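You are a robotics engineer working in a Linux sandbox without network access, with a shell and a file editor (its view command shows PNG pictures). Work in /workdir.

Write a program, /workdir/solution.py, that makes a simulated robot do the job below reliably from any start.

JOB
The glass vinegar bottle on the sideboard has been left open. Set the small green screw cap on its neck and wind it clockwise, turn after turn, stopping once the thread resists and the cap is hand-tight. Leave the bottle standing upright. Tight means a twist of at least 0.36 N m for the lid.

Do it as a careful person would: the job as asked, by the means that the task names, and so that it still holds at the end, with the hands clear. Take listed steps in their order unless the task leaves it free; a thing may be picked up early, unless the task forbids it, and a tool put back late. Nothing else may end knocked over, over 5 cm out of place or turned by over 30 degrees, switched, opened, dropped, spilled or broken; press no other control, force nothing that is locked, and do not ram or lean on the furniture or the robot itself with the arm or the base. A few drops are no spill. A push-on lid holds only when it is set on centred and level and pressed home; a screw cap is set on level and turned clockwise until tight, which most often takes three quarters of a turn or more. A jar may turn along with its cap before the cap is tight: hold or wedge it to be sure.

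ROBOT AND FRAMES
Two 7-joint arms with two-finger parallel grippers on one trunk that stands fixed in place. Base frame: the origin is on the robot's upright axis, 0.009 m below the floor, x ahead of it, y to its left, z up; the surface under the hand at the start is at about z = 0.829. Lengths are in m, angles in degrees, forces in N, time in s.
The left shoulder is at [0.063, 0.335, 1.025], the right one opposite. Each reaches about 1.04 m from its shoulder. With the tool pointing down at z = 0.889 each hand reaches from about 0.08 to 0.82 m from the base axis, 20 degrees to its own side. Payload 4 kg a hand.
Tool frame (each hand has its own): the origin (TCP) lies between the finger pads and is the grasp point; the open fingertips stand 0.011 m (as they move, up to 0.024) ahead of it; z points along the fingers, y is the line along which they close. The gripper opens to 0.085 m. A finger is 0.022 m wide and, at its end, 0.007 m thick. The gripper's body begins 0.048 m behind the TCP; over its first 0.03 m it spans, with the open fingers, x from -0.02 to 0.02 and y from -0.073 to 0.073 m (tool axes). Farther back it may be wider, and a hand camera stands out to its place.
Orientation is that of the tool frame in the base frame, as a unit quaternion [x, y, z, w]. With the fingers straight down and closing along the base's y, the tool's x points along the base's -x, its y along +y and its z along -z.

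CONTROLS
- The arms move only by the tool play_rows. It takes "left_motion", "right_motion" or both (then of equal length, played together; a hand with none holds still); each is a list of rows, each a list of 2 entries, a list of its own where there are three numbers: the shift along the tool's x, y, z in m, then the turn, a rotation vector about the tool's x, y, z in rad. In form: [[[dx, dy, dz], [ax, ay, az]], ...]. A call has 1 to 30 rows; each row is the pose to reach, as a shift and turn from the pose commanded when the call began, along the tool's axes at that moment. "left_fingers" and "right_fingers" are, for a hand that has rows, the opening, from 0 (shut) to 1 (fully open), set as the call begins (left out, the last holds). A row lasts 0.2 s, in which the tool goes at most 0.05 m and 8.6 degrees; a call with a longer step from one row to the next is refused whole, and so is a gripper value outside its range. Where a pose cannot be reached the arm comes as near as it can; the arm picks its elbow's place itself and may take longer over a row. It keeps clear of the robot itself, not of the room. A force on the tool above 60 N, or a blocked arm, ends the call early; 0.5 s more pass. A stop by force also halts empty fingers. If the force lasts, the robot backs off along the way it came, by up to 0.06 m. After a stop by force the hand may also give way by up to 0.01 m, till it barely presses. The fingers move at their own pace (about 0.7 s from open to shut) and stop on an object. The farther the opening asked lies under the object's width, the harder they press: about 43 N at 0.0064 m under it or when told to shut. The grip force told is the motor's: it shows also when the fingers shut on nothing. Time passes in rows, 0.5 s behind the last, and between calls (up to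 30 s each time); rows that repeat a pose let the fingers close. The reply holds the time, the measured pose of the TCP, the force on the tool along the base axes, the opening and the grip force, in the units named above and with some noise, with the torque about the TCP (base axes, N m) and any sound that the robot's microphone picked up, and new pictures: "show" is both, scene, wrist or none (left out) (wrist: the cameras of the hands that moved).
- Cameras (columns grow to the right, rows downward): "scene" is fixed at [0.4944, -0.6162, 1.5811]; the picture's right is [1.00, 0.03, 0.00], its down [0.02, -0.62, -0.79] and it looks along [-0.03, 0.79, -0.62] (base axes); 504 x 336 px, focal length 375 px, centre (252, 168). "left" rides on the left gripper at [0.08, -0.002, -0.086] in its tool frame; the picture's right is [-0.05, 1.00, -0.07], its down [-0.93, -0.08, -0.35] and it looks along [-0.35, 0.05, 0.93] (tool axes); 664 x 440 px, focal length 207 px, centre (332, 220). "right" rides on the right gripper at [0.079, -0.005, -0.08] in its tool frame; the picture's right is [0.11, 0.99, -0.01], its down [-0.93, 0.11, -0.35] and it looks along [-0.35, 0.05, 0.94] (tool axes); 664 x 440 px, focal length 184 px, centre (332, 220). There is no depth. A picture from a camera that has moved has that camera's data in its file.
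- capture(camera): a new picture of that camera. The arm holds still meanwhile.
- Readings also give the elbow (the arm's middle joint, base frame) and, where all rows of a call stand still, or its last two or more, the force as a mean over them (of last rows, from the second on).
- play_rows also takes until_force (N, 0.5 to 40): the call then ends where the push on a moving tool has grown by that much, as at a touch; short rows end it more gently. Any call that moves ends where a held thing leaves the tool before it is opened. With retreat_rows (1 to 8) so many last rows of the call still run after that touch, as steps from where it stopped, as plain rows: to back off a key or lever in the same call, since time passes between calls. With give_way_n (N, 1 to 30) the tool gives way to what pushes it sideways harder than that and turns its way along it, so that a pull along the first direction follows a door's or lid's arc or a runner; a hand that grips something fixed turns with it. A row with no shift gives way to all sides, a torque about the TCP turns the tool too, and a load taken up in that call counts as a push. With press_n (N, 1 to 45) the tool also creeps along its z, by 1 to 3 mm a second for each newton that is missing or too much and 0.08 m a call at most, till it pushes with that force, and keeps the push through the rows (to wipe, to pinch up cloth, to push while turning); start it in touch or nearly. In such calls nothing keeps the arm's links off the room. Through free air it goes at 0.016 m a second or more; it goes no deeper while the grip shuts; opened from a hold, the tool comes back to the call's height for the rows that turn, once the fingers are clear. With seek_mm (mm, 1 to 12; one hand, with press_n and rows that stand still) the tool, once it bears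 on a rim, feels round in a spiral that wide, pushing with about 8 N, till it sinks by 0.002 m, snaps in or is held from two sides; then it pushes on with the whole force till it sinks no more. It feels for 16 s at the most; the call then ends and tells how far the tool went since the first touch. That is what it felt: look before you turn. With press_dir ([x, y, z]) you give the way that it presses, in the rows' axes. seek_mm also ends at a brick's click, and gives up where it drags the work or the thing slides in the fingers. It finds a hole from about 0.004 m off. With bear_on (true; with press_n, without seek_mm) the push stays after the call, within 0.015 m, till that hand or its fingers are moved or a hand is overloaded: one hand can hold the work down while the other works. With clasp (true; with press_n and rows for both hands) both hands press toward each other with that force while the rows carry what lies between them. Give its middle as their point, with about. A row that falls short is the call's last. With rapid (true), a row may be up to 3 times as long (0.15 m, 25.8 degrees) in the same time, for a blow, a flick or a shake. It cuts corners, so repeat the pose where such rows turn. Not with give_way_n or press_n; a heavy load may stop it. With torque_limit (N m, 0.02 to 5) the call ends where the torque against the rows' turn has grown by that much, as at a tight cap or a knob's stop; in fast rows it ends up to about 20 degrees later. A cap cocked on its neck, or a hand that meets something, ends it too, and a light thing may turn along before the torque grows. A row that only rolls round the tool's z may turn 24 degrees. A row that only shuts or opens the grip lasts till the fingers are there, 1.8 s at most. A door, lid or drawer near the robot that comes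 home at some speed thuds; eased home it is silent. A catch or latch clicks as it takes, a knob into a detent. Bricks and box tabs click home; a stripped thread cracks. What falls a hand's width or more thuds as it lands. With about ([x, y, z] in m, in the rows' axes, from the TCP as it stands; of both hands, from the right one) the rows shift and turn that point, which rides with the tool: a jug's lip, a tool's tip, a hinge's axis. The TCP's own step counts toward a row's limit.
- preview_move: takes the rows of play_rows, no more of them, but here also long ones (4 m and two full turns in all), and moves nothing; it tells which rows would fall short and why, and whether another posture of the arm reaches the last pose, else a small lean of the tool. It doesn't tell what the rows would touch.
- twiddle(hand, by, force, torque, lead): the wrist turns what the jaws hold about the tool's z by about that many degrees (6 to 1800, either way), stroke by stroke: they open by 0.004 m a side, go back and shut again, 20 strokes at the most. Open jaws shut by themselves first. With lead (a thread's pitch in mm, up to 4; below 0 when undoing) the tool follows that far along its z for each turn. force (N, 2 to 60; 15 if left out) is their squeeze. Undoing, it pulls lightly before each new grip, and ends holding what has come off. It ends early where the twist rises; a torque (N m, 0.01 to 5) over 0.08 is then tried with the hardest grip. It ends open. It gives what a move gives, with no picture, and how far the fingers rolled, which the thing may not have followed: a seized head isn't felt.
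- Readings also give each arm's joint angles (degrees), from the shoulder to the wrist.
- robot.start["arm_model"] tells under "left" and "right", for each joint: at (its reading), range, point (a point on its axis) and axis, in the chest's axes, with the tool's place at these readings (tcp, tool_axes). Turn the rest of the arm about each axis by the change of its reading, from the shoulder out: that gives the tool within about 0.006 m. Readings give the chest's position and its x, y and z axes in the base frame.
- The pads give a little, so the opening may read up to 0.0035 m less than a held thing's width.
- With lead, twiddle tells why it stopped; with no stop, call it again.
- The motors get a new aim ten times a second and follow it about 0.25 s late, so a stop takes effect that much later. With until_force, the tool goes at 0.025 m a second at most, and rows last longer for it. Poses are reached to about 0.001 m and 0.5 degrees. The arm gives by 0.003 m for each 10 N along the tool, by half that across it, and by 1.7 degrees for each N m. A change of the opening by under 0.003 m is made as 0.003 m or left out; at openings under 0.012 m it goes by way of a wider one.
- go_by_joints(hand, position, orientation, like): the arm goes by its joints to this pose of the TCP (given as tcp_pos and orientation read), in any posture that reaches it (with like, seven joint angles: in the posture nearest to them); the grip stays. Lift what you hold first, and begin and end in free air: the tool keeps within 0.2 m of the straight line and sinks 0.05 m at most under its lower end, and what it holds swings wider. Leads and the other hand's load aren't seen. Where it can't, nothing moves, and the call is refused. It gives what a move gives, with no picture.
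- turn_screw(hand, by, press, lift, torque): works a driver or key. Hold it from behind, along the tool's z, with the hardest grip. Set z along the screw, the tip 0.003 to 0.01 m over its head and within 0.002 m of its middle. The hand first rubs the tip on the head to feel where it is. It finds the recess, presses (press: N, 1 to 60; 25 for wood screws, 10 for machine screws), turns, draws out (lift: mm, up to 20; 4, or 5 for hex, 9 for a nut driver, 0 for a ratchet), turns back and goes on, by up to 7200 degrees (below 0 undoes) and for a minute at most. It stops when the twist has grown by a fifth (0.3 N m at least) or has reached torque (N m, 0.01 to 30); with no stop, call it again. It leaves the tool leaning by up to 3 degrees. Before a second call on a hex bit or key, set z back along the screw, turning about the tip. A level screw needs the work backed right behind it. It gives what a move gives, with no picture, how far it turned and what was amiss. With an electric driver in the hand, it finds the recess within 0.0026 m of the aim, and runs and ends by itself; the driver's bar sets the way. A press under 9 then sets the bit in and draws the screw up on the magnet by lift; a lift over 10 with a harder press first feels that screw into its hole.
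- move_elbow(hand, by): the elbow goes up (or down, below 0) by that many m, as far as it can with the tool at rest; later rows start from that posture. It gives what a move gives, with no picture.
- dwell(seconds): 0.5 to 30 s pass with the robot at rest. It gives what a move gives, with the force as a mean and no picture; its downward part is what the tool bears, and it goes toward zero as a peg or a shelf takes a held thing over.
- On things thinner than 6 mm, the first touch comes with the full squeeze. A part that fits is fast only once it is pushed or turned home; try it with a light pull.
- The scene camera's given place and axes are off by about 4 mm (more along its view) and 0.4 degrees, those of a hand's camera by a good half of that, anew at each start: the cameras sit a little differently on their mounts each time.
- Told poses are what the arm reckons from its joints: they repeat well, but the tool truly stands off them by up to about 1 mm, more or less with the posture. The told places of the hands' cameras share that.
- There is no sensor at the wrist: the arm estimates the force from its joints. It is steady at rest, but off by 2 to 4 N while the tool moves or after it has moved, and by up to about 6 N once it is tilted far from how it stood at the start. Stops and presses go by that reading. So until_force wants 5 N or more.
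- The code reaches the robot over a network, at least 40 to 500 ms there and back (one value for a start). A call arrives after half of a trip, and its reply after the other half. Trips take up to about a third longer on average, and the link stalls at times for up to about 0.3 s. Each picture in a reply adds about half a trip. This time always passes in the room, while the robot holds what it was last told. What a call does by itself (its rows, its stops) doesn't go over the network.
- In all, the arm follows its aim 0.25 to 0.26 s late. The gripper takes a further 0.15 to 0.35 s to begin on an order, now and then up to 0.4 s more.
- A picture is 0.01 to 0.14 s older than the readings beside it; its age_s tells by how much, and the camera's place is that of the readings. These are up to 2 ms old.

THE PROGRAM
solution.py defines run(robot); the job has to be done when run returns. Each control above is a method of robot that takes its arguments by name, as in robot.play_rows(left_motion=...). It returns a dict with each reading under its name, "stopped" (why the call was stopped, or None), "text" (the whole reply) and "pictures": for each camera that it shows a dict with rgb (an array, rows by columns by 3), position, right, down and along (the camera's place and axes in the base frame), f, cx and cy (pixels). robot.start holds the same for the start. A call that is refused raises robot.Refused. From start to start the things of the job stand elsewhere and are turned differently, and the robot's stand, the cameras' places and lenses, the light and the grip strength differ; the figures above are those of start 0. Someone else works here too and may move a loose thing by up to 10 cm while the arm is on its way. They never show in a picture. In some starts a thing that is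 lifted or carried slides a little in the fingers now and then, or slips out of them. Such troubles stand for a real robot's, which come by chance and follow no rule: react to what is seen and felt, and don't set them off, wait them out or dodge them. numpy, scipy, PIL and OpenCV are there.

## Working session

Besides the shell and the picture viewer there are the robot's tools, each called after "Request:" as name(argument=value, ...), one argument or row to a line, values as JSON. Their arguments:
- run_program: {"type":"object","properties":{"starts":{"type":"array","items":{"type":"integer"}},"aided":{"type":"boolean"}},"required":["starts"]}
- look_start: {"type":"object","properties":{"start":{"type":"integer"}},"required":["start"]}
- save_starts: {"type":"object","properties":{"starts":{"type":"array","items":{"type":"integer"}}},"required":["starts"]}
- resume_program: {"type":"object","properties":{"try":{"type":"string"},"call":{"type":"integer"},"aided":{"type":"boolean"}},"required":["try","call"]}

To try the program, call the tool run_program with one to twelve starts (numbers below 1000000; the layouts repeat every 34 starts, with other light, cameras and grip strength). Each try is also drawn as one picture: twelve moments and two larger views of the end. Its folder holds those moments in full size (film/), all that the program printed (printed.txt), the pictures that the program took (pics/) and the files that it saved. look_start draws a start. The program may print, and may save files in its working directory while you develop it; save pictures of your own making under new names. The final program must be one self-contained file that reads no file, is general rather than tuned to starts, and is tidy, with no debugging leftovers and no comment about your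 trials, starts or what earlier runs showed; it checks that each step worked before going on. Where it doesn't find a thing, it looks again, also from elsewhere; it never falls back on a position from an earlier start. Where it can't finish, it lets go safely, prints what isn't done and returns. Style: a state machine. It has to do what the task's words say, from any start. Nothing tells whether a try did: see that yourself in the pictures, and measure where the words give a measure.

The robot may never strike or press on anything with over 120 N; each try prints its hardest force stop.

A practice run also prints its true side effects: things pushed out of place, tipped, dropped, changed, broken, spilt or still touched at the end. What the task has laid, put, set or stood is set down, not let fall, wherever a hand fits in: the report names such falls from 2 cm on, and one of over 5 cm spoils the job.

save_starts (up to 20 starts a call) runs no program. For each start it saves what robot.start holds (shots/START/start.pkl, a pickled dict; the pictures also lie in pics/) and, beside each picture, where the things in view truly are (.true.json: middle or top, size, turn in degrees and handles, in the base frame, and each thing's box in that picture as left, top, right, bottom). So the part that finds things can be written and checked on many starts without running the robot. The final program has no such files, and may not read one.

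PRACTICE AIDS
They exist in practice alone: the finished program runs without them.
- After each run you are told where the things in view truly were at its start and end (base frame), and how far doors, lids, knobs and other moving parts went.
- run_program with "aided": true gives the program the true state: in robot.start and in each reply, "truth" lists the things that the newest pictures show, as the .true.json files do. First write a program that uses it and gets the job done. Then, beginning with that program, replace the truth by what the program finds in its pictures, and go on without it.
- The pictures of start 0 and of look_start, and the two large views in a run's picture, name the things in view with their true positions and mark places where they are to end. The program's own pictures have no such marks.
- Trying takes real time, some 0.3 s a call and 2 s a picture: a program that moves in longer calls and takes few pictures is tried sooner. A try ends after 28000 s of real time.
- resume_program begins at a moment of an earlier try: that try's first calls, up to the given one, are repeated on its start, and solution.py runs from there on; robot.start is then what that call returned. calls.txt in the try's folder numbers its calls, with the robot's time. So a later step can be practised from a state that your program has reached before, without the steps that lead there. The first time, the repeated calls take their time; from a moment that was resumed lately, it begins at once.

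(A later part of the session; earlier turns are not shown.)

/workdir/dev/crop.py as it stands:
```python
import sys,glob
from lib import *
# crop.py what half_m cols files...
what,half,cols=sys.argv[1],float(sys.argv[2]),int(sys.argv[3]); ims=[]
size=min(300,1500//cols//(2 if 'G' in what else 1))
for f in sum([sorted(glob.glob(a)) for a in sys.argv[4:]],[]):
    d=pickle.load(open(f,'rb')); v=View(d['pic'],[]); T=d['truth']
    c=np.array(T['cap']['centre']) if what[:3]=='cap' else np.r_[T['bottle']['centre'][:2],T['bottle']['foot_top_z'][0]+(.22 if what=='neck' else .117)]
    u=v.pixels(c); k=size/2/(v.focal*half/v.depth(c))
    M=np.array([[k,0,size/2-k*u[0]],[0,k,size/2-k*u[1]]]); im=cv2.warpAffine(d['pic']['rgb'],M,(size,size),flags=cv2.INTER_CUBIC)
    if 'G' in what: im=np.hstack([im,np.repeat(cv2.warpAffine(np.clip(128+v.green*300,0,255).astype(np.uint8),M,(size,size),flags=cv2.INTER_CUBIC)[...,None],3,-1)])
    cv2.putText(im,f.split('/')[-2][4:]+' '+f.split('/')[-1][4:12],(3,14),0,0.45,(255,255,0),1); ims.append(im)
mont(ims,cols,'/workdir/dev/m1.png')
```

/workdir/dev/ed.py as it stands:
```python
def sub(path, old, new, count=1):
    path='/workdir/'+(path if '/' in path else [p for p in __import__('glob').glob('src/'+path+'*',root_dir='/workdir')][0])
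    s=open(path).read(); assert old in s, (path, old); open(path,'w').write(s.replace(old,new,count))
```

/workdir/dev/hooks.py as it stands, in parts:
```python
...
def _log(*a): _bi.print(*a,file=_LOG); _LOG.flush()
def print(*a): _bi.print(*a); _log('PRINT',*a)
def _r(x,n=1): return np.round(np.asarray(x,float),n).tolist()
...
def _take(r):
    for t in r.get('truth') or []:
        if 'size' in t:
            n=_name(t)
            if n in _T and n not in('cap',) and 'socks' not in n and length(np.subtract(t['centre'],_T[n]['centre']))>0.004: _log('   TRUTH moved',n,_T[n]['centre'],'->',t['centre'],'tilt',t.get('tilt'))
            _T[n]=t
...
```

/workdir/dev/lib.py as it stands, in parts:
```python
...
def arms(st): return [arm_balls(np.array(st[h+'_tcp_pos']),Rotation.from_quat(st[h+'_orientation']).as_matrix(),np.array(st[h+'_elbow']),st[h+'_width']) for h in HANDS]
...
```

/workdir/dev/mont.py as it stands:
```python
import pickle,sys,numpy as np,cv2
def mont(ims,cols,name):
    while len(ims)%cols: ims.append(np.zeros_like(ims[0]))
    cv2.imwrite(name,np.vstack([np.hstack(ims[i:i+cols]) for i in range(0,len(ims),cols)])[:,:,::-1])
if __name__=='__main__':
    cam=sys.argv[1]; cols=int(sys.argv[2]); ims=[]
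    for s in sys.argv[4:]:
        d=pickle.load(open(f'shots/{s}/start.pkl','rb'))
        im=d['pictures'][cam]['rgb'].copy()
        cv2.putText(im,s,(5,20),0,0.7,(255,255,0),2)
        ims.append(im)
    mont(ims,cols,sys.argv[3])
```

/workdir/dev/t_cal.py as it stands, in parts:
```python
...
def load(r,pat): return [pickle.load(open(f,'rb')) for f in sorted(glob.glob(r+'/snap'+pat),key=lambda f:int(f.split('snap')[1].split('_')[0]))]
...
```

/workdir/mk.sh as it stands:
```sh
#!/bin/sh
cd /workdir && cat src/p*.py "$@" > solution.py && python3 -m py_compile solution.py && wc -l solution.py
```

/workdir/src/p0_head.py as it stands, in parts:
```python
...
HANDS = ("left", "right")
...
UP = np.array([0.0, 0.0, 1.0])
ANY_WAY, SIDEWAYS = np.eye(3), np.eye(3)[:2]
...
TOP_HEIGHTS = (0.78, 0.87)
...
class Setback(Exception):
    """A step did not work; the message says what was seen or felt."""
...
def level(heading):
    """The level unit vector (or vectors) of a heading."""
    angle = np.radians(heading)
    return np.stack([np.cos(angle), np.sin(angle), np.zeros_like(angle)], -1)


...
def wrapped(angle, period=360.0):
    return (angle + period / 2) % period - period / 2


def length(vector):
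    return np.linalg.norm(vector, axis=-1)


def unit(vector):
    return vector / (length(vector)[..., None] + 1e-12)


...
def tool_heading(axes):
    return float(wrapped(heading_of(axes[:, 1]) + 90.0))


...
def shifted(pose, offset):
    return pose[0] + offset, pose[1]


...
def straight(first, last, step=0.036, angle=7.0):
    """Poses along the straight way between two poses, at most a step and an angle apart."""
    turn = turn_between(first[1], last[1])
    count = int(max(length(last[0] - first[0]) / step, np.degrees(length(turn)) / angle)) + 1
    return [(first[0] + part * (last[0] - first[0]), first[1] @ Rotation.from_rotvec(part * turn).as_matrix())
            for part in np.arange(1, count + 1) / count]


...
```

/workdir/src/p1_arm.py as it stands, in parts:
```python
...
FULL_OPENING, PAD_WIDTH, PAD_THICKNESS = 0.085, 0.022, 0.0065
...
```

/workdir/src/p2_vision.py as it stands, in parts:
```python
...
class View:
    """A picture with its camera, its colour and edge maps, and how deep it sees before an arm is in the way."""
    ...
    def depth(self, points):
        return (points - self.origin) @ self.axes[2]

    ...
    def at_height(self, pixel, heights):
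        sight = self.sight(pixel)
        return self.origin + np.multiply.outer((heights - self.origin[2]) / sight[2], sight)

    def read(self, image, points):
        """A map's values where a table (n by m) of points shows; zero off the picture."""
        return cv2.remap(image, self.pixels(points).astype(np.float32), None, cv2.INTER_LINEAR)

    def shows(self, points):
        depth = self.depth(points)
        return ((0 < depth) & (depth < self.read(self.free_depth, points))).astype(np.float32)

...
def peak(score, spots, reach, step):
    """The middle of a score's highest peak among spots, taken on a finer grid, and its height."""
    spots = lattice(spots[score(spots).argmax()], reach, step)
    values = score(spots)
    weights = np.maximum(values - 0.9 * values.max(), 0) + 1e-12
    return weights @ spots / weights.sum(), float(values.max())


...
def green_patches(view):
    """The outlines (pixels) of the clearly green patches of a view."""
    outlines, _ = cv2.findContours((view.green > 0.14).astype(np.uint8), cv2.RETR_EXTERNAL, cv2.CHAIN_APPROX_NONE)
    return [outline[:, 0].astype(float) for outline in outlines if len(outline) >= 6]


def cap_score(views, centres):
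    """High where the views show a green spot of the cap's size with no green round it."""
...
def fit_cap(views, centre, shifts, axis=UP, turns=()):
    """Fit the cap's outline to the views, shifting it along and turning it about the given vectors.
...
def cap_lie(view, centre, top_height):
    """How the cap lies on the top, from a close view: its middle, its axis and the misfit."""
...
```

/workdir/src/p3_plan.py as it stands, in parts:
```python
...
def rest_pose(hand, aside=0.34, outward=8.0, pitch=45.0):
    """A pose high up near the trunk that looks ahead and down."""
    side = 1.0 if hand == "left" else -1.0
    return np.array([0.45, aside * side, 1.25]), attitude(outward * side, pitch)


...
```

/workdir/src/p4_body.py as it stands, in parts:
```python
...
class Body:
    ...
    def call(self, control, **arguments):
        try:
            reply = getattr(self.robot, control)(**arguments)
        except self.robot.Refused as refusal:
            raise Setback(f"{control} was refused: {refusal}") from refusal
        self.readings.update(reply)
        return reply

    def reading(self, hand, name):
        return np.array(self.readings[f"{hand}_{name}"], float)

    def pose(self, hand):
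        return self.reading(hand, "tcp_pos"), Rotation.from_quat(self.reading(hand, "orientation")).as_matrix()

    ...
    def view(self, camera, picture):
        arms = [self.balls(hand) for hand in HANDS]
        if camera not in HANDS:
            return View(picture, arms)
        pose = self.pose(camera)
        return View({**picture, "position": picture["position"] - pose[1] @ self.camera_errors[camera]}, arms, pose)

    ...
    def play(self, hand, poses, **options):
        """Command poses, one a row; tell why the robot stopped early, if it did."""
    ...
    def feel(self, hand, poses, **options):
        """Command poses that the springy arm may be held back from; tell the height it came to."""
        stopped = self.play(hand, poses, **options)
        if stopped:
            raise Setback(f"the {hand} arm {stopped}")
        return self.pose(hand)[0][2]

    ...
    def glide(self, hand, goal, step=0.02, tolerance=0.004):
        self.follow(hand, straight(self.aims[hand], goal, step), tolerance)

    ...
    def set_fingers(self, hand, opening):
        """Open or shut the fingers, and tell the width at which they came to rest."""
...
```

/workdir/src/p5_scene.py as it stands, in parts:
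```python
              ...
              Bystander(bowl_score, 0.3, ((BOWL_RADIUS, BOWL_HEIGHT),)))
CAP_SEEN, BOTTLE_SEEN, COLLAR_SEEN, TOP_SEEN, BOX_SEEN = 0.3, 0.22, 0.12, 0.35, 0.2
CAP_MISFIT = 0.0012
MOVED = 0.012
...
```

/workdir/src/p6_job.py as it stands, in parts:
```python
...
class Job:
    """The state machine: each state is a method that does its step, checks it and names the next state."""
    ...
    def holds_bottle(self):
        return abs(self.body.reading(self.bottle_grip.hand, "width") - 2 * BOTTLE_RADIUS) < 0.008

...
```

```bash
cd /workdir && dev/lg 021_start106 STATE 4; head -3 runs/020_start106/log.txt | cut -c1-200; dev/lg 021_start113 STATE 9;  grep -B6 -m1 'PRINT' runs/021_start102/log.txt | cut -c1-150; grep -m2 -B2 'PRINT SEAT' runs/021_start112/log.txt | cut -c1-150; grep -h 'cap_lie' runs/021_start112/log.txt | grep -v '0.0, 1.0\]' | cut -c1-150; dev/lg 021_start114 'STATE plan' 21; grep -h stroke runs/021_start{108,102}/log.txt | cut -c1-80 | tr -d '\n'; cd dev; python3 crop.py capG 0.04 4 '../runs/021_start112/snap[12]?_*seat*' '../runs/021_start112/snap3[0-5]_*'
```

```text
STATE survey #0
STATE rest #0
  cpu 0.0
  #1 t1 L 1 {'left': 1.0} [0.3532,0.4136,1.2032] hd -179.9 p 89.9 w 85.2 F [0.2,-0.1,0.0] elb 6 sp 11 [-3,-1,13,78,0,102,-164]
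STATE survey #0
STATE rest #0
  cpu 0.0
STATE survey #0
STATE rest #0
  cpu 0.0
  #1 t1 L 1 {'left': 1.0} [0.3822,0.4966,1.1605] hd 179.9 p 90.0 w 85.3 F [0.0,0.0,0.0] elb 15 sp 26 [-5,7,26,79,-3,95,-149]
   REFUSED go_by_joints was refused: it found no way there; nothing moved
  cpu 0.0
PRINT SURVEY: go_by_joints was refused: it found no way there; nothing moved
STATE clear_hands #2
  cpu 0.0
  > cap_lie [0.5378, -0.191, 0.8384] axis [0.0, 0.0, 1.0] misfit 0.13 err [-1.2, -1.0, 0.4]
  #30 t70 L 2  [0.5364, -0.1901, 0.8562] hd -44.7 p 55.2 w 50.5 F [-2.0, 0.2, -2.0] elb 6 sp 190 [48, 45, 0, 88, 7, 13, -10]
  #31 t71 L 1 {'left_fingers': 0.0} [0.5363, -0.1901, 0.8562] hd -44.7 p 55.2 w 31.3 F [-2.0, 0.2, -1.8] elb 6 sp 190 [48, 45, 0, 88, 7, 13, -10]
  #32 t72 L 4  [0.5362, -0.1902, 0.8963] hd -44.7 p 55.2 w 0.0 F [-1.8, 0.0, -3.1] elb 9 sp 180 [48, 41, -1, 86, 7, 18, -10]
   TEXT stopped in row 4 (left hand): the held thing left the tool; the commanded pose is now the measured one ['stopped in row 4 (left hand): the hel
  cpu 0.4
PRINT PICK_CAP: the left arm stopped in row 4 (left hand): the held thing left the tool; the commanded pose is now the measured one
  > fit_cap n1 [0.8155, 0.135, 1.0814] misfit 0.31 err [0.5, 1.0, 1.4]
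  cpu 0.1
PRINT SEAT_CAP: the cap is not to be seen upright between the fingers
--
  > fit_cap n1 [0.8148, 0.1344, 1.0802] misfit 0.32 err [0.8, 0.4, 0.2]
  cpu 0.1
PRINT SEAT_CAP: the cap is not to be seen upright between the fingers
  > cap_lie [0.7661, -0.008, 0.837] axis [-0.2, 0.98, 0.0] misfit 0.12 err [-0.9, -0.0, 7.0]
STATE plan #14
  > plan_better_place room 25 L-15/20/115 [0.973,0.091,0.816] -> L-15/20/115 [0.946,0.104,0.816]
  cpu 0.1
  > plan State.MOVE_BOTTLE room 10 pick L-35/30/0 hold R20/20/75 stroke 10..-35
STATE move_bottle #14
  #15 t47 L 1 {'left': 1.0} [0.8198,0.1322,1.1351] hd -15.2 p 44.8 w 85.1 F [-0.8,0.5,1.6] elb 6 sp 73 [14,37,0,55,-1,43,1]
  #16 t51 L 0  [0.9005,0.1106,1.0125] hd -15.0 p 20.0 w 85.1 F [-0.7,0.8,1.7] elb 11 sp 142 [14,50,-2,75,1,-15,1]
  #17 snap06_left_move_bottle.pkl [0.788,-0.027,0.822] tilt 0 yaw 43.0
  > locate open_bottle_score n1 [0.9729,0.0924,0.8161] score 0.49 err [-2.1,0.4,3.1]
  #18 t54 L 4  [0.8998,0.1116,0.9585] hd -15.0 p 20.0 w 85.1 F [-1.6,0.6,1.1] elb 6 sp 149 [14,54,0,77,2,-22,-2]
  #19 snap07_left_move_bottle.pkl [0.788,-0.027,0.822] tilt 0 yaw 43.0
  > locate open_bottle_score n2 [0.9708,0.0929,0.8161] score 0.49 err [-4.2,0.9,3.1]
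  #20 t57 L 9  [0.97,0.0927,0.9317] hd -15.0 p 20.0 w 85.1 F [-1.8,0.6,1.8] elb 7 sp 78 [14,65,0,56,3,-12,-2]
  #21 t59 L 1 {'left': 0.0} [0.9701,0.093,0.9322] hd -15.1 p 19.9 w 64.1 F [-1.2,0.8,1.9] elb 9 sp 78 [14,65,-1,56,3,-12,-2]
  #22 t61 L 4  [0.97,0.0932,0.9323] hd -15.2 p 20.4 w 64.1 F [-1.8,0.4,-4.0] elb 8 sp 77 [14,65,-1,56,3,-11,-2]
  #23 t62 L 2  [0.9699,0.0923,0.9325] hd -14.6 p 20.5 w 64.1 F [-0.6,0.3,-3.2] elb 4 sp 77 [15,65,1,56,2,-11,-2]
  #24 t64 L 2  [0.9709,0.0938,0.9327] hd -15.1 p 20.8 w 64.1 F [-1.9,0.2,0.6] elb 9 sp 76 [14,65,-1,56,3,-10,-2]
   TEXT stopped in row 2 (left hand): the arm was blocked
  cpu 0.4
PRINT MOVE_BOTTLE: the left arm stopped in row 2 (left hand): the arm was blocked
STATE clear_hands #24
  > plan State.PICK_CAP room 35 pick L-50/55/0 hold R45/10/95 stroke 10..-35  > stroke [0.0, 0.0, -0.02, 0.03] turned 45  > stroke [0.0, 0.06, 0.01, 0.04] turned 90  > stroke [0.0, 0.01, 0.01, 0.01] turned 135  > stroke [0.0, 0.02, -0.01, 0.08] turned 180  > stroke [0.0, -0.04, 0.02, -0.02] turned 225  > stroke [0.0, 0.02, 0.3, 0.51, 0.51] turned 270  > stroke [0.0, 0.72] turned 285  > plan State.PICK_CAP room 21 pick L-45/55/0 hold R30/20/75 stroke 15..-30  > plan State.PICK_CAP room 19 pick L-50/55/0 hold R30/20/75 stroke 15..-30  > stroke [0.0, -0.0, -0.05, -0.08] turned 45  > stroke [0.0, -0.02, -0.05, -0.01] turned 90  > stroke [0.0, -0.07, -0.03, -0.06] turned 135  > stroke [0.0, 0.1, 0.06, -0.0] turned 180  > stroke [0.0, 0.09, 0.04, 0.05] turned 225  > stroke [0.0, 0.09, 0.52, 0.61, 0.62] turned 263
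```

View /workdir/dev/m1.png

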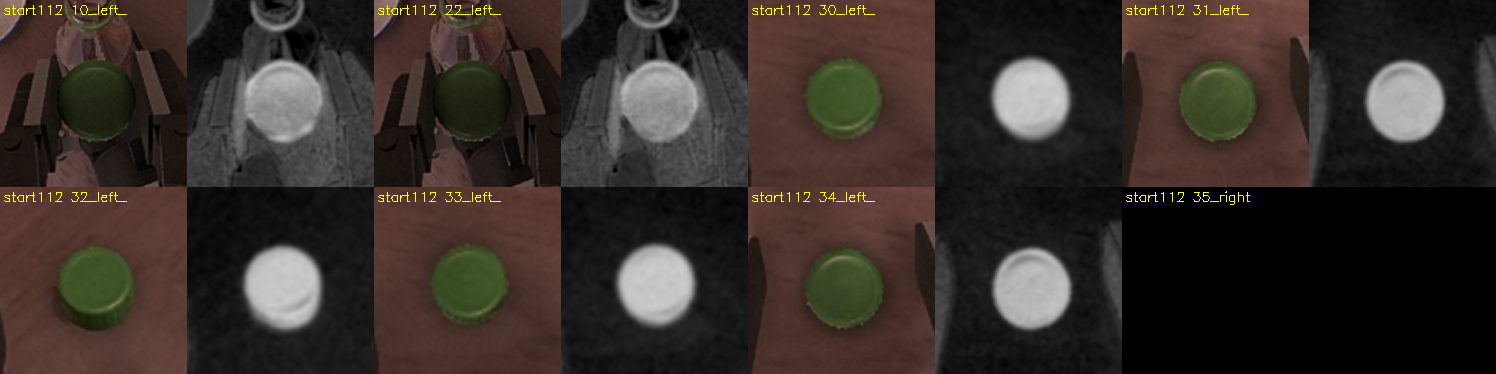

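```bash
cd /workdir && dev/lg 017_start4 'STATE move_bottle' 40 | grep -v -e TEXT -e snap -e locate | sed -n 5,14p; dev/lg 021_start114 'STATE move_bottle' 20 2 | tail -13; grep -n "" runs/021_start114/calls.txt | sed -n 22,25p | cut -c1-330; cd dev; python3 - <<'E'
from lib import *
import glob
for f in sorted(glob.glob('../runs/021_start1[01]*/snap1[0-2]*seat*'))[:9]:
    d=pickle.load(open(f,'rb')); v=View(d['pic'],arms(d['state'])); v0=View(d['pic'],[]); c=np.array(d['truth']['cap']['centre'])
    c=fit_cap([v],c,SIDEWAYS)[0]
    print(f[12:28],cap_score([v],c[None]).round(2),cap_score([v0],c[None]).round(2),v.read(v.green,(c+np.array([.008,.026])[:,None,None]*level(np.arange(0,360,60)))).round(2).astype(float).round(2).tolist())
E
```

```text
  #18 t54 L 10  [0.4919,0.5787,0.9375] hd -10.0 p 20.0 w 85.2 F [0.6,3.4,3.8] elb 16 sp 44 [-66,39,-3,128,79,-65,-13]
  #19 t56 L 1 {'left': 0.0} [0.4919,0.5794,0.9382] hd -10.1 p 19.9 w 65.6 F [0.5,5.3,6.1] elb 16 sp 44 [-67,39,-3,128,79,-65,-13]
   TRUTH moved bottle [0.497,0.578,0.934] -> [0.498,0.577,0.942] tilt 0
  #20 t57 L 4  [0.4923,0.5788,0.9467] hd -10.2 p 20.1 w 65.6 F [2.4,1.7,-5.9] elb 16 sp 46 [-66,38,-3,128,80,-65,-15]
   TRUTH moved bottle [0.498,0.577,0.942] -> [0.433,0.574,0.943] tilt 0
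  #21 t60 L 8  [0.4277,0.5759,0.9471] hd -15.3 p 20.3 w 65.6 F [-0.4,2.6,-4.5] elb 5 sp 46 [-75,37,0,128,96,-71,-16]
   TRUTH moved bottle [0.433,0.574,0.943] -> [0.433,0.574,0.934] tilt 0
  #22 t61 L 6  [0.4277,0.5763,0.9381] hd -15.3 p 20.1 w 65.6 F [0.1,4.9,-3.0] elb 5 sp 46 [-75,39,0,128,95,-71,-14]
  #23 t63 L 1 {'left': 1.0} [0.4275,0.5761,0.9371] hd -15.3 p 20.1 w 85.2 F [0.0,4.9,2.2] elb 4 sp 46 [-75,39,0,128,95,-71,-14]
  #24 t65 L 8  [0.3548,0.5953,0.9645] hd -15.3 p 20.2 w 85.2 F [1.7,3.4,1.7] elb 10 sp 56 [-84,35,5,126,108,-78,-18]
  #47 t110 L 4  [0.8963,0.1137,0.9617] hd -15.0 p 19.9 w 85.1 F [0.0,0.2,1.2] elb 8 sp 153 [14,53,0,78,2,-22,-2]
   TEXT None ['stops so far: 1']
  #48 snap16_left_move_bottle.pkl [0.788,-0.027,0.822] tilt 0 yaw 43.0
  > locate open_bottle_score n2 [0.9681,0.0944,0.8183] score 0.39 err [-6.9,1.4,5.3]
  #49 t114 L 9  [0.9675,0.094,0.9344] hd -15.0 p 20.0 w 85.1 F [-1.5,0.9,1.4] elb 8 sp 80 [14,64,-1,57,3,-12,-2]
   TEXT None ['stops so far: 1']
  #50 t116 L 1 {'left': 0.0} [0.9673,0.0948,0.9348] hd -15.0 p 19.8 w 64.1 F [-1.6,1.4,3.4] elb 9 sp 81 [14,64,-1,58,3,-12,-2]
   TEXT None ['stops so far: 1']
  #51 t118 L 4  [0.9676,0.0944,0.935] hd -15.0 p 20.3 w 64.1 F [-0.5,0.9,-3.2] elb 8 sp 80 [14,64,-1,57,3,-11,-2]
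   TEXT None ['stops so far: 1']
  #52 t119 L 2  [0.9675,0.0937,0.9353] hd -15.1 p 20.5 w 64.1 F [-0.9,-0.1,-3.5] elb 7 sp 79 [14,64,-1,57,3,-11,-2]
   TEXT None ['stops so far: 1']
  #53 t120 L 2  [0.9673,0.0953,0.935] hd -15.1 p 20.4 w 64.1 F [-0.6,0.0,-3.6] elb 9 sp 80 [14,64,-1,57,3,-11,-2]
22:22 60.8 s play_rows
23:23 61.9 s play_rows
24:24 63.6 s play_rows
25:25 65.4 s play_rows
start108/snap10_ [0.58] [0.58] [[0.28, 0.27, 0.27, 0.31, 0.25, 0.2], [-0.07, -0.1, -0.08, -0.24, -0.05, -0.1]]
start108/snap11_ [0.59] [0.59] [[0.24, 0.24, 0.24, 0.3, 0.28, 0.2], [-0.14, -0.09, -0.14, -0.24, -0.07, -0.08]]
start110/snap10_ [0.55] [0.58] [[0.23, 0.24, 0.26, 0.21, 0.23, 0.17], [-0.03, -0.16, -0.11, -0.15, -0.1, -0.14]]
start110/snap11_ [0.53] [0.56] [[0.2, 0.21, 0.2, 0.22, 0.19, 0.16], [-0.18, -0.15, -0.08, -0.27, -0.16, -0.15]]
start111/snap10_ [0.59] [0.59] [[0.3, 0.34, 0.31, 0.25, 0.25, 0.27], [-0.35, -0.15, -0.14, -0.15, -0.07, -0.15]]
start111/snap11_ [0.59] [0.59] [[0.31, 0.34, 0.29, 0.24, 0.24, 0.27], [-0.28, -0.15, -0.14, -0.22, -0.06, -0.16]]
start112/snap109 [0.15] [0.15] [[0.16, 0.13, 0.05, 0.07, 0.03, 0.08], [-0.4, -0.27, -0.21, -0.28, -0.14, -0.23]]
start112/snap10_ [0.16] [0.16] [[0.17, 0.14, 0.03, 0.06, 0.03, 0.1], [-0.45, -0.26, -0.21, -0.28, -0.14, -0.23]]
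```

```bash
cd /workdir/dev; cat > t_green.py <<'E'
from lib import *
import glob
R=[]
for f in glob.glob('../runs/0[012]*/snap*.pkl'):
    if '112/snap' in f and int(f.split('snap')[1].split('_')[0])>24 or '114/snap' in f and int(f.split('snap')[1].split('_')[0])>40: continue
    d=pickle.load(open(f,'rb'))
    if isinstance(d['truth'],dict): T=d['truth'].get('cap')
    else: T=([t for t in d['truth'] if t['name']=='lid' and abs(min(t['size'])-.018)<.002] or [None])[0]
    if not T: continue
    v=View(d['pic'],arms(d['state'])); c=np.array(T['centre']); p=(c+.007*level(np.arange(0,360,60)))[None]
    if v.shows(p).mean()<1: continue
    R.append((np.median(v.read(v.green,p)),*np.percentile(v.green,[50,75,85,92]),v.depth(c),f[8:]))
pickle.dump(R,open('green.pkl','wb'))
A=np.array([r[:6] for r in R]); ok=A[:,0]>0; print(len(A),ok.sum())
for k,n in ((None,'raw'),(1,50),(2,75),(3,85),(4,92)):
    x=A[ok,0]-(0 if k is None else np.minimum(A[ok,k],0)); print(n,np.percentile(x,[0,1,5,25,50,95]).round(2),'std %.3f'%x.std(),'' if k is None else np.percentile(A[ok,k],[0,5,50,95,100]).round(2))
for r in sorted([r for r in R if r[0]>0],key=lambda r:r[0]-min(r[3],0))[:6]: print(np.round(r[:6],2),r[6])
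E
python3 t_green.py; cat > exp8.py <<'E'

class J: statename='x'
def _run(robot):
    _JOB[0]=J; robot.start.setdefault('arm_model',_pk.load(open('/workdir/runs/021_start114/start.pkl','rb'))['arm_model']) if 0 else None
    h='left'; t=np.array(robot.start['left_tcp_pos']); R=Rotation.from_quat(robot.start['left_orientation']).as_matrix()
    def go(dz,n,dx=0.):
        r=robot.play_rows(left_motion=[[((np.array([dx,0,dz])*k/n)@R).tolist(),[0,0,0]] for k in range(1,n+1)]); say(r,dz)
    def say(r,dz): _bi.print(dz,_r(1000*(r['left_tcp_pos']-t)),_r(r['left_wrist_force']),r['stopped'],[l for l in r['text'].split('\n') if not l.startswith(('left_','right_','chest','time_s','head'))])
    go(.02,5); say(robot.dwell(seconds=2),'dw'); go(0,2); go(0,2); go(0,5,-.04); go(0,2); go(-.005,2); go(-.005,2); go(-.005,2); go(-.005,2); go(-.005,2); go(-.004,2); go(0,2);  go(-.004,2); go(0,2); go(.005,2); go(.005,2)
E
cd ..; ./mk.sh dev/hooks.py dev/exp8.py
```

```text
479 451
raw [0.02 0.03 0.15 0.25 0.27 0.41] std 0.079 
50 [0.16 0.18 0.29 0.38 0.44 0.57] std 0.085 [-0.35 -0.25 -0.15 -0.08 -0.01]
75 [0.1  0.12 0.25 0.36 0.4  0.52] std 0.080 [-0.26 -0.19 -0.12 -0.05  0.01]
85 [0.08 0.1  0.23 0.35 0.38 0.51] std 0.080 [-0.25 -0.17 -0.1  -0.03  0.02]
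92 [0.06 0.08 0.22 0.33 0.35 0.49] std 0.081 [-0.21 -0.14 -0.08 -0.01  0.03]
[ 0.02 -0.14 -0.08 -0.06 -0.05  1.34] 021_start106/snap05_scene_rest.pkl
[ 0.02 -0.14 -0.08 -0.06 -0.05  1.34] 021_start106/snap00_scene_rest.pkl
[ 0.03 -0.14 -0.08 -0.06 -0.05  1.34] 021_start106/snap01_scene_rest.pkl
[ 0.03 -0.14 -0.08 -0.06 -0.05  1.34] 021_start106/snap07_scene_rest.pkl
[ 0.04 -0.14 -0.08 -0.06 -0.05  1.34] 021_start106/snap04_scene_rest.pkl
[ 0.04 -0.14 -0.08 -0.06 -0.05  1.34] 021_start106/snap02_scene_rest.pkl
1627 solution.py
```

Request:
resume_program(
  try="021_start114",
  call=21,
)

```text
start 114: the program ran to its end; ended at 83 s after 17 calls; force stops 0; side effects: pantry vinegar bottle is still touched; picture: runs/022_start114/film.png
truly, at the start (base frame, m): condiment bottle middle [0.975, 0.092, 0.929], turned -122.0 degrees; box lid middle [0.561, -0.203, 0.92], turned -113.0 degrees; shoe box middle [0.561, -0.203, 0.873], turned -113.0 degrees
truly, at the end (base frame, m): condiment bottle middle [0.938, 0.092, 0.929], turned -122.0 degrees; lid middle [0.788, -0.027, 0.822], turned 43.0 degrees; cereal bowl middle [0.99, 0.359, 0.847], turned 75.0 degrees; water bottle middle [1.166, 0.262, 0.919], turned 53.0 degrees; lid middle [1.166, 0.262, 1.023], turned 53.0 degrees; top sideboard drawer middle [0.814, 0.077, 0.639], slid to 0.0 (shut 0.0, open 0.308); box lid middle [0.561, -0.203, 0.92], turned -113.0 degrees; small spray bottle middle [1.232, 0.411, 0.925], turned -119.0 degrees; shoe box middle [0.561, -0.203, 0.873], turned -113.0 degrees
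truly, parts that move: top sideboard drawer slides from 0 (shut) to 308 (open) mm: 0 at the start, 0 to 0 on the way, 0 at the end; small spray bottle trigger turns from 0 (shut) to 20 (open) degrees: -0 at the start, -0 to -0 on the way, -0 at the end
0.02 [-0.9, 0.1, 0.2] [-0.4, 1.3, -3.6] None ["left joints allow a turn about the tool's z of: [350.0, -350.0]"]
dw [-0.9, 0.0, 0.2] [-0.3, 0.9, -3.8] None []
0 [-0.9, 0.0, 0.2] [-0.5, 1.0, -3.9] None ["left joints allow a turn about the tool's z of: [350.0, -350.0]"]
0 [-0.9, 0.0, 0.2] [-0.5, 1.2, -3.6] None ["left joints allow a turn about the tool's z of: [350.0, -350.0]"]
0 [-41.2, -0.2, 0.2] [-0.2, 0.9, -6.3] None ["left joints allow a turn about the tool's z of: [350.0, -350.0]"]
0 [-41.1, -0.2, 0.2] [0.3, 1.5, -6.6] None ["left joints allow a turn about the tool's z of: [350.0, -350.0]"]
-0.005 [-40.8, -0.3, 0.3] [1.7, 0.8, -5.0] None ["left joints allow a turn about the tool's z of: [350.0, -350.0]"]
-0.005 [-39.8, -0.4, 2.6] [-0.7, 1.0, -6.9] None ["left joints allow a turn about the tool's z of: [350.0, -350.0]"]
-0.005 [-39.2, -0.5, 1.8] [-1.3, 1.1, -6.5] None ["left joints allow a turn about the tool's z of: [350.0, -350.0]"]
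-0.005 [-39.3, -0.2, 0.4] [-1.3, -0.6, -3.0] None ["left joints allow a turn about the tool's z of: [350.0, -350.0]"]
-0.005 [-38.5, -0.3, 0.5] [-0.5, 1.4, 5.5] None ["left joints allow a turn about the tool's z of: [350.0, -350.0]"]
-0.004 [-37.7, -0.7, 0.3] [0.6, 2.0, 7.6] None ["left joints allow a turn about the tool's z of: [350.0, -350.0]"]
0 [-37.7, -0.7, 0.3] [0.4, 1.9, 7.5] None ["left joints allow a turn about the tool's z of: [350.0, -350.0]"]
-0.004 [-37.3, -0.6, 0.2] [0.1, 1.9, 9.7] None ["left joints allow a turn about the tool's z of: [350.0, -350.0]"]
0 [-37.2, -0.2, -0.1] [0.2, 1.9, 9.6] None ["left joints allow a turn about the tool's z of: [350.0, -350.0]"]
0.005 [-37.3, -0.1, 0.0] [1.2, 2.0, 7.0] None ["left joints allow a turn about the tool's z of: [350.0, -350.0]"]
0.005 [-37.6, -0.2, 0.0] [2.3, 1.1, 2.2] None ["left joints allow a turn about the tool's z of: [350.0, -350.0]"]
```

```bash
cd /workdir && PYTHONPATH=dev python3 - <<'E'
from ed import sub
sub('p2','''        self.green = green - np.maximum(red, blue)
''','''        self.green = green - np.maximum(red, blue)
        self.green -= min(np.percentile(self.green, 85), 0)  # takes out a colour cast
''')
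sub('p2','(view.green > 0.14)','(view.green > 0.2)')
sub('p2','np.clip((view.green - 0.06) / 0.14, 0, 1)','np.clip((view.green - 0.12) / 0.15, 0, 1)')
sub('p2','* (within > 0)','* (within > 0.08)')
sub('p5','''        cap, axis, misfit = cap_lie(view, cap, self.height)
        moved = length((cap - self.cap)[:2]) > MOVED
        if misfit > CAP_MISFIT and not moved:
            raise Setback("what lies there is not shaped like the cap")
''','''        axis = self.cap_axis
        if unit(view.origin - cap)[2] > STEEP:
            cap, axis, misfit = cap_lie(view, cap, self.height)
            if misfit > CAP_MISFIT:
                raise Setback("what lies there is not shaped like the cap")
        moved = length((cap - self.cap)[:2]) > MOVED
''')
sub('p5','MOVED = 0.012\n','MOVED = 0.012\nSTEEP = np.sin(np.radians(60))  # in flatter views a cap on its side has the outline of an upright one\n')
sub('p6','''        start, score = peak(lambda centres: cap_score([view], centres), spots, (0.008, 0.008, 0), 0.002)
''','''        start = peak(lambda centres: cap_score([view], centres), spots, (0.008, 0.008, 0), 0.002)[0]
''')
sub('p6','if score < CAP_SEEN or misfit > CAP_MISFIT:','if misfit > CAP_MISFIT:')
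sub('p6','''        for hand in HANDS:
            body.set_fingers(hand, FULL_OPENING)
            own =''','''        for hand in sorted(HANDS, key=lambda hand: -length(body.pose(hand)[0] - rest_pose(hand, aside=1.0)[0])):
            body.set_fingers(hand, FULL_OPENING)
            own =''')
sub('p6','''        body.glide(hand, shifted(body.aims[hand], 0.01 * UP), step=0.004, tolerance=0.008)
        body.glide(hand, goal, step=0.01, tolerance=0.008)
''','''        lifted = shifted(body.aims[hand], 0.01 * UP)
        body.feel(hand, straight(body.aims[hand], lifted, 0.004) + straight(lifted, goal, 0.008) + [goal])
''')
sub('p6','''        self.home_turn += shift.take.heading - shift.leave.heading
''','''        self.home_turn += shift.take.heading - shift.leave.heading
        if length((body.pose(hand)[0] - goal[0])[:2]) > MOVED or not self.holds_bottle():
            raise Setback("the bottle did not come along")
''')
sub('p6','''"""Move the bottle close over the top; tell''','''"""Move the bottle along, barely off the top; tell''')
sub('p6','''            tcp, axes = body.aims[hand]
            scene.bottle = np.r_[tcp[:2], scene.height]
            body.play(hand, straight((tcp, axes), (scene.bottle + height * UP, axes), 0.002))
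''','''            scene.bottle = np.r_[body.pose(hand)[0][:2], scene.height]
            body.play(hand, straight(body.aims[hand], (scene.bottle + height * UP, body.aims[hand][1]), 0.002))
''')
E
cd dev; cat > t_cap.py <<'E'
from lib import *
import glob,sys
def load(r,pat): return [pickle.load(open(f,'rb')) for f in sorted(glob.glob(r+'/snap'+pat),key=lambda f:int(f.split('snap')[1].split('_')[0]))]
out=[]
for r in sum([sorted(glob.glob(a)) for a in sys.argv[1:]],[]):
    st=pickle.load(open(r+'/start.pkl','rb')); D=load(r,'0[0-9]_*')
    if len(D)<7 or 'scene' in ''.join(glob.glob(r+'/snap00*')): continue
    T=[d['truth'] for d in D][6]
    c=np.array((T['cap'] if isinstance(T,dict) else LAY[int(r.split('start')[1])]['cap'])['centre'])
    V=[View(p,arms(st)) for p in st['pictures'].values()]+[View(d['pic'],arms(d['state'])) for d in D[:4]]
    hs=np.arange(*TOP_HEIGHTS,0.004)+.009
    S=np.concatenate([v.at_height(p.mean(0),hs) for v in V for p in green_patches(v)]); sc=cap_score(V,S); near=length(S-c)<.04
    out.append('%s %.2f/%.2f'%(r.split('start')[1],sc[near].max(),sc[length((S-c)[:,:2])>.07].max()))
print('  '.join(out))
E
python3 t_cap.py '../runs/009*' '../runs/01[01]*' '../runs/017*' '../runs/02[01]*'
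```

```text
Traceback (most recent call last):
  File "/workdir/dev/t_cap.py", line 13, in <module>
    out.append('%s %.2f/%.2f'%(r.split('start')[1],sc[near].max(),sc[length((S-c)[:,:2])>.07].max()))
                                                                  ~~~~~~~~~~~~~~~~~~~~~~~~~~~~~~~^^
ValueError: zero-size array to reduction operation maximum which has no identity
```

```bash
cd /workdir/dev; sed -i 's/\.max()/.max(initial=0)/g' t_cap.py; python3 t_cap.py '../runs/009*' '../runs/01[01]*' '../runs/017*' '../runs/02[01]*'; cd ..; ./mk.sh dev/hooks.py
```

```text
2 0.71/0.00  3 0.81/0.32  4 0.53/0.03  5 0.82/0.37  6 0.89/0.04  7 0.90/0.32  102 0.91/0.21  104 0.82/0.04  106 0.62/0.07  102 0.91/0.21  108 0.85/0.04  110 0.87/0.29  111 0.81/0.06  112 0.91/0.28  114 0.62/0.34
1623 solution.py
```

```bash
cd /workdir; sed -i 's/TOP_SEEN, BOX_SEEN = 0.3, /TOP_SEEN, BOX_SEEN = 0.35, /' src/p5_scene.py; ./mk.sh dev/hooks.py
```

```text
1623 solution.py
```

Request:
run_program(
  starts=[106,112,113,114,115,116,117,118,119,120],
  aided=true,
)

```text
start 106: the program ran to its end; ended at 306 s after 186 calls; force stops 0; side effects: none; picture: runs/023_start106/film.png
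truly, at the start (base frame, m): condiment bottle middle [0.497, 0.58, 0.934], turned 166.0 degrees; box lid middle [0.504, 0.2, 0.924], turned -64.0 degrees; shoe box middle [0.504, 0.2, 0.878], turned -64.0 degrees; lid middle [0.508, 0.496, 0.826], turned 91.0 degrees
truly, at the end (base frame, m): condiment bottle middle [0.498, 0.579, 0.934], turned 166.0 degrees; lid middle [0.498, 0.579, 1.045], turned -179.0 degrees; box lid middle [0.504, 0.2, 0.924], turned -64.0 degrees; rolled socks middle [0.544, -0.284, 0.9], turned -6.0 degrees; rolled socks middle [0.546, -0.394, 0.887], turned 121.0 degrees; shoe box middle [0.504, 0.2, 0.878], turned -64.0 degrees
truly, parts that move: top sideboard drawer slides from 0 (shut) to 308 (open) mm: 0 at the start, 0 to 0 on the way, 0 at the end
The cap is wound on by 304 degrees, to a twist of 0.64 N m.

start 112: the program ran to its end; ended at 257 s after 174 calls; force stops 0; side effects: none; picture: runs/023_start112/film.png
truly, at the start (base frame, m): condiment bottle middle [0.872, 0.149, 0.937], turned 5.0 degrees; box lid middle [0.506, -0.274, 0.928], turned -135.0 degrees; shoe box middle [0.506, -0.274, 0.881], turned -135.0 degrees
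truly, at the end (base frame, m): condiment bottle middle [0.872, 0.149, 0.937], turned 5.0 degrees; box lid middle [0.506, -0.274, 0.928], turned -135.0 degrees; shoe box middle [0.506, -0.274, 0.881], turned -135.0 degrees
truly, parts that move: top sideboard drawer slides from 0 (shut) to 308 (open) mm: 0 at the start, 0 to 0 on the way, 0 at the end
The cap is wound on by 293 degrees, to a twist of 0.67 N m.

start 113: the program ran to its end; ended at 380 s after 204 calls; force stops 0; side effects: none; picture: runs/023_start113/film.png
truly, at the start (base frame, m): condiment bottle middle [0.744, 0.616, 0.932], turned 112.0 degrees; box lid middle [0.526, 0.111, 0.923], turned -97.0 degrees; lid middle [0.573, 0.467, 0.825], turned 85.0 degrees; shoe box middle [0.526, 0.111, 0.876], turned -97.0 degrees
truly, at the end (base frame, m): condiment bottle middle [0.748, 0.618, 0.932], turned 122.0 degrees; rolled socks middle [0.531, -0.313, 0.898], turned -12.0 degrees; rolled socks middle [0.523, -0.422, 0.886], turned 115.0 degrees; box lid middle [0.526, 0.111, 0.923], turned -97.0 degrees
The cap is wound on by 285 degrees, to a twist of 0.67 N m.

start 114: the program ran to its end; ended at 395 s after 222 calls; force stops 0; side effects: none; picture: runs/023_start114/film.png
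truly, at the start (base frame, m): condiment bottle middle [0.975, 0.092, 0.929], turned -122.0 degrees; box lid middle [0.561, -0.203, 0.92], turned -113.0 degrees; shoe box middle [0.561, -0.203, 0.873], turned -113.0 degrees
truly, at the end (base frame, m): condiment bottle middle [0.975, 0.093, 0.929], turned -120.0 degrees; box lid middle [0.561, -0.203, 0.92], turned -113.0 degrees; shoe box middle [0.561, -0.203, 0.873], turned -113.0 degrees
truly, parts that move: top sideboard drawer slides from 0 (shut) to 308 (open) mm: 0 at the start, 0 to 0 on the way, 0 at the end; small spray bottle trigger turns from 0 (shut) to 20 (open) degrees: -0 at the start, -0 to -0 on the way, -0 at the end; middle sideboard drawer slides from 0 (shut) to 308 (open) mm: 0 at the start, 0 to 0 on the way, 0 at the end
HOLD_BOTTLE: the left arm stopped (left hand): the held thing left the tool; the commanded pose is now the measured one
The cap is wound on by 288 degrees, to a twist of 0.67 N m.

start 115: the program ran to its end; ended at 290 s after 177 calls; force stops 0; side effects: none; picture: runs/023_start115/film.png
truly, at the start (base frame, m): condiment bottle middle [0.904, 0.198, 0.935], turned 126.0 degrees; box lid middle [0.533, -0.225, 0.926], turned -145.0 degrees; shoe box middle [0.533, -0.225, 0.879], turned -145.0 degrees
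truly, at the end (base frame, m): condiment bottle middle [0.904, 0.197, 0.935], turned 126.0 degrees; box lid middle [0.533, -0.225, 0.926], turned -145.0 degrees; shoe box middle [0.533, -0.225, 0.879], turned -145.0 degrees
truly, parts that move: top sideboard drawer slides from 0 (shut) to 308 (open) mm: 0 at the start, 0 to 0 on the way, 0 at the end
The cap is wound on by 298 degrees, to a twist of 0.66 N m.

start 116: the program ran to its end; ended at 299 s after 172 calls; force stops 0; side effects: none; picture: runs/023_start116/film.png
truly, at the start (base frame, m): condiment bottle middle [0.87, 0.018, 0.929], turned 32.0 degrees; box lid middle [0.523, -0.239, 0.92], turned -134.0 degrees; shoe box middle [0.523, -0.239, 0.873], turned -134.0 degrees
truly, at the end (base frame, m): condiment bottle middle [0.868, 0.02, 0.929], turned 25.0 degrees; box lid middle [0.523, -0.239, 0.92], turned -134.0 degrees; shoe box middle [0.523, -0.239, 0.873], turned -134.0 degrees
truly, parts that move: top sideboard drawer slides from 0 (shut) to 308 (open) mm: 0 at the start, 0 to 0 on the way, 0 at the end
The cap is wound on by 288 degrees, to a twist of 0.74 N m.

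start 117: the program ran to its end; ended at 268 s after 176 calls; force stops 0; side effects: none; picture: runs/023_start117/film.png
truly, at the start (base frame, m): condiment bottle middle [0.933, 0.029, 0.939], turned 45.0 degrees; box lid middle [0.548, -0.278, 0.93], turned -163.0 degrees; shoe box middle [0.548, -0.278, 0.883], turned -163.0 degrees
truly, at the end (base frame, m): condiment bottle middle [0.933, 0.029, 0.939], turned 45.0 degrees; box lid middle [0.548, -0.278, 0.93], turned -163.0 degrees; shoe box middle [0.548, -0.278, 0.883], turned -163.0 degrees
truly, parts that move: top sideboard drawer slides from 0 (shut) to 308 (open) mm: 0 at the start, 0 to 0 on the way, 0 at the end
solution.py:1579: RuntimeWarning: invalid value encountered in arcsin
  _log('  #%d t%.0f'%(_CN[0],s.readings['time_s']),h[0].upper(),len(k.get(h+'_motion',[])),{a:(round(b,2) if isinstance(b,float) else b) for a,b in k.items() if 'motion' not in a and a not in('press_dir','hand','position','orientation','like')} or '',_r(p,4),'hd %.1f p %.1f'%(tool_heading(R),-np.degrees(np.arcsin(R[2,2]))),'w %.1f'%(1000*s.reading(h,'width')),'F',_r(s.reading(h,'wrist_force')),'elb %.0f sp %.0f'%(1000*length(e[0]-s.reading(h,'elbow')),1000*e[1]),s.reading(h,'joint angles').round().astype(int).tolist(),*(['like',np.round(k['like']).astype(int).tolist()] if 'like' in k and np.abs(k['like']-s.reading(h,'joint angles')).max()>5 else []))
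The cap is wound on by 295 degrees, to a twist of 0.69 N m.

start 118: the program ran to its end; ended at 367 s after 203 calls; force stops 0; side effects: none; picture: runs/023_start118/film.png
truly, at the start (base frame, m): condiment bottle middle [0.634, 0.838, 0.946], turned 117.0 degrees; box lid middle [0.5, 0.218, 0.937], turned -128.0 degrees; shoe box middle [0.5, 0.218, 0.89], turned -128.0 degrees; rolled socks middle [0.541, -0.27, 0.9], turned 92.0 degrees; cereal bowl middle [0.358, 0.872, 0.864], turned 137.0 degrees
truly, at the end (base frame, m): condiment bottle middle [0.637, 0.842, 0.946], turned 123.0 degrees; box lid middle [0.5, 0.218, 0.937], turned -128.0 degrees; rolled socks middle [0.546, -0.38, 0.9], turned 122.0 degrees; rolled socks middle [0.541, -0.27, 0.9], turned 92.0 degrees; shoe box middle [0.5, 0.218, 0.89], turned -128.0 degrees
truly, parts that move: small spray bottle trigger turns from 0 (shut) to 20 (open) degrees: -0 at the start, -0 to -0 on the way, -0 at the end; top sideboard drawer slides from 0 (shut) to 308 (open) mm: 0 at the start, 0 to 0 on the way, 0 at the end
The cap is wound on by 290 degrees, to a twist of 0.66 N m.

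start 119: the program ran to its end; ended at 315 s after 203 calls; force stops 0; side effects: none; picture: runs/023_start119/film.png
truly, at the start (base frame, m): condiment bottle middle [0.958, 0.031, 0.929], turned -120.0 degrees; box lid middle [0.471, -0.352, 0.92], turned -139.0 degrees; shoe box middle [0.471, -0.352, 0.873], turned -139.0 degrees
truly, at the end (base frame, m): condiment bottle middle [0.964, 0.03, 0.929], turned -130.0 degrees; box lid middle [0.471, -0.352, 0.92], turned -139.0 degrees; shoe box middle [0.471, -0.352, 0.873], turned -139.0 degrees
truly, parts that move: top sideboard drawer slides from 0 (shut) to 308 (open) mm: 0 at the start, 0 to 0 on the way, 0 at the end; small spray bottle trigger turns from 0 (shut) to 20 (open) degrees: -0 at the start, -0 to -0 on the way, -0 at the end; middle sideboard drawer slides from 0 (shut) to 308 (open) mm: 0 at the start, 0 to 0 on the way, 0 at the end
The cap is wound on by 314 degrees, to a twist of 0.55 N m.

start 120: the program ran to its end; ended at 272 s after 172 calls; force stops 0; side effects: none; picture: runs/023_start120/film.png
truly, at the start (base frame, m): condiment bottle middle [0.747, 0.204, 0.937], turned -27.0 degrees; lid middle [0.648, 0.266, 1.031], turned 150.0 degrees; small spray bottle trigger middle [0.535, 0.433, 1.001], turned to -0.0 degrees (shut 0.0, open 20.0); cereal bowl middle [0.518, 0.195, 0.855], turned 36.0 degrees; small spray bottle middle [0.54, 0.403, 0.933], turned -80.0 degrees; water bottle middle [0.648, 0.266, 0.927], turned 150.0 degrees; lid middle [0.609, -0.211, 0.83], turned 93.0 degrees
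truly, at the end (base frame, m): condiment bottle middle [0.746, 0.204, 0.937], turned -26.0 degrees; small spray bottle trigger middle [0.535, 0.433, 1.001], turned to -0.0 degrees (shut 0.0, open 20.0); lid middle [0.648, 0.266, 1.031], turned 150.0 degrees; small spray bottle middle [0.54, 0.403, 0.933], turned -80.0 degrees; lid middle [0.746, 0.204, 1.048], turned -127.0 degrees; box lid middle [0.606, -0.529, 0.928], turned -97.0 degrees; water bottle middle [0.648, 0.266, 0.927], turned 150.0 degrees; cereal bowl middle [0.518, 0.195, 0.855], turned 36.0 degrees
truly, parts that move: small spray bottle trigger turns from 0 (shut) to 20 (open) degrees: -0 at the start, -0 to -0 on the way, -0 at the end; top sideboard drawer slides from 0 (shut) to 308 (open) mm: 0 at the start, 0 to 0 on the way, 0 at the end
The cap is wound on by 288 degrees, to a twist of 0.63 N m.
```

```bash
cd /workdir && dev/sm 023
```

```text
106 L4 surv pc hb sc wind lg rb chec seat [15] ref 1 F14 elb 81 [0.0, 0.55, 0.61, 0.48, 0.49, 0.64]
112 L10 surv pc hb sc wind lg rb chec seat [17] ref 0 F5 elb 45 [0.0, 0.44, 0.67]
113 L11 surv mb pc hb sc wind lg rb chec seat [19] ref 0 F8 elb 23 [0.0, 0.67]
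114 L12 surv mb pc hb ch surv pc hb sc wind lg rb chec seat [14] ref 0 F7 elb 153 [0.0, 0.57, 0.67]
115 L13 surv pc hb sc wind lg rb chec seat [17] ref 0 F8 elb 44 [0.0, 0.55, 0.49, 0.6, 0.66]
116 L14 surv pc hb sc wind lg rb chec seat [14] ref 0 F8 elb 94 [0.0, 0.57, 0.74]
117 L15 surv pc hb sc wind lg rb chec seat [17] ref 0 F9 elb 179 [0.0, 0.52, 0.51, 0.69]
118 L16 surv mb pc hb sc wind lg rb chec seat [15] ref 0 F11 elb 22 [0.0, 0.51, 0.66]
119 L17 surv mb pc hb sc wind lg rb chec seat [15] ref 0 F8 elb 159 [0.0, 0.48, 0.4, 0.49, 0.56, 0.55, 0.55]
120 L18 surv pc hb sc wind lg rb chec seat [15] ref 0 F5 elb 60 [0.0, 0.6, 0.63]
```

```bash
cd /workdir; PYTHONPATH=dev python3 - <<'E'
from ed import sub
sub('dev/hooks.py','np.arcsin(R[2,2])','np.arcsin(np.clip(R[2,2],-1,1))')
E
cat > dev/tw.py <<'E'

_bt=Job.bottle_twist; _Z={}
def _bt2(s,n):
    r=_bt(s,n)
    if s.turned>=224:
        h,w=s.bottle_grip.hand,s.cap_grip.hand; X=[]
        for i in range(8):
            s.body.call('dwell',seconds=.5); X.append((-tool_heading(s.body.pose(h)[1])/1.7,-s.body.reading(h,'ft_torque')[2],s.body.reading(w,'ft_torque')[2],(tool_heading(s.body.pose(w)[1])-tool_heading(s.body.aims[w][1]))/1.7))
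        _take(s.body.robot.capture(camera=w)); X=np.r_[np.mean(X,0),_T['cap']['yaw'],_T['bottle']['yaw']]
        if n==3: _Z['x']=X; _Z.setdefault('y',X)
        _log('  TW %.0f'%s.turned,_r((X-_Z['x'])[:4],2),_r(wrapped(_Z['y']-X)[4:],0),'g%.0f'%s.body.reading(w,'finger_force'))
    return r
Job.bottle_twist=_bt2
E
./mk.sh dev/hooks.py dev/tw.py
```

```text
1636 solution.py
```

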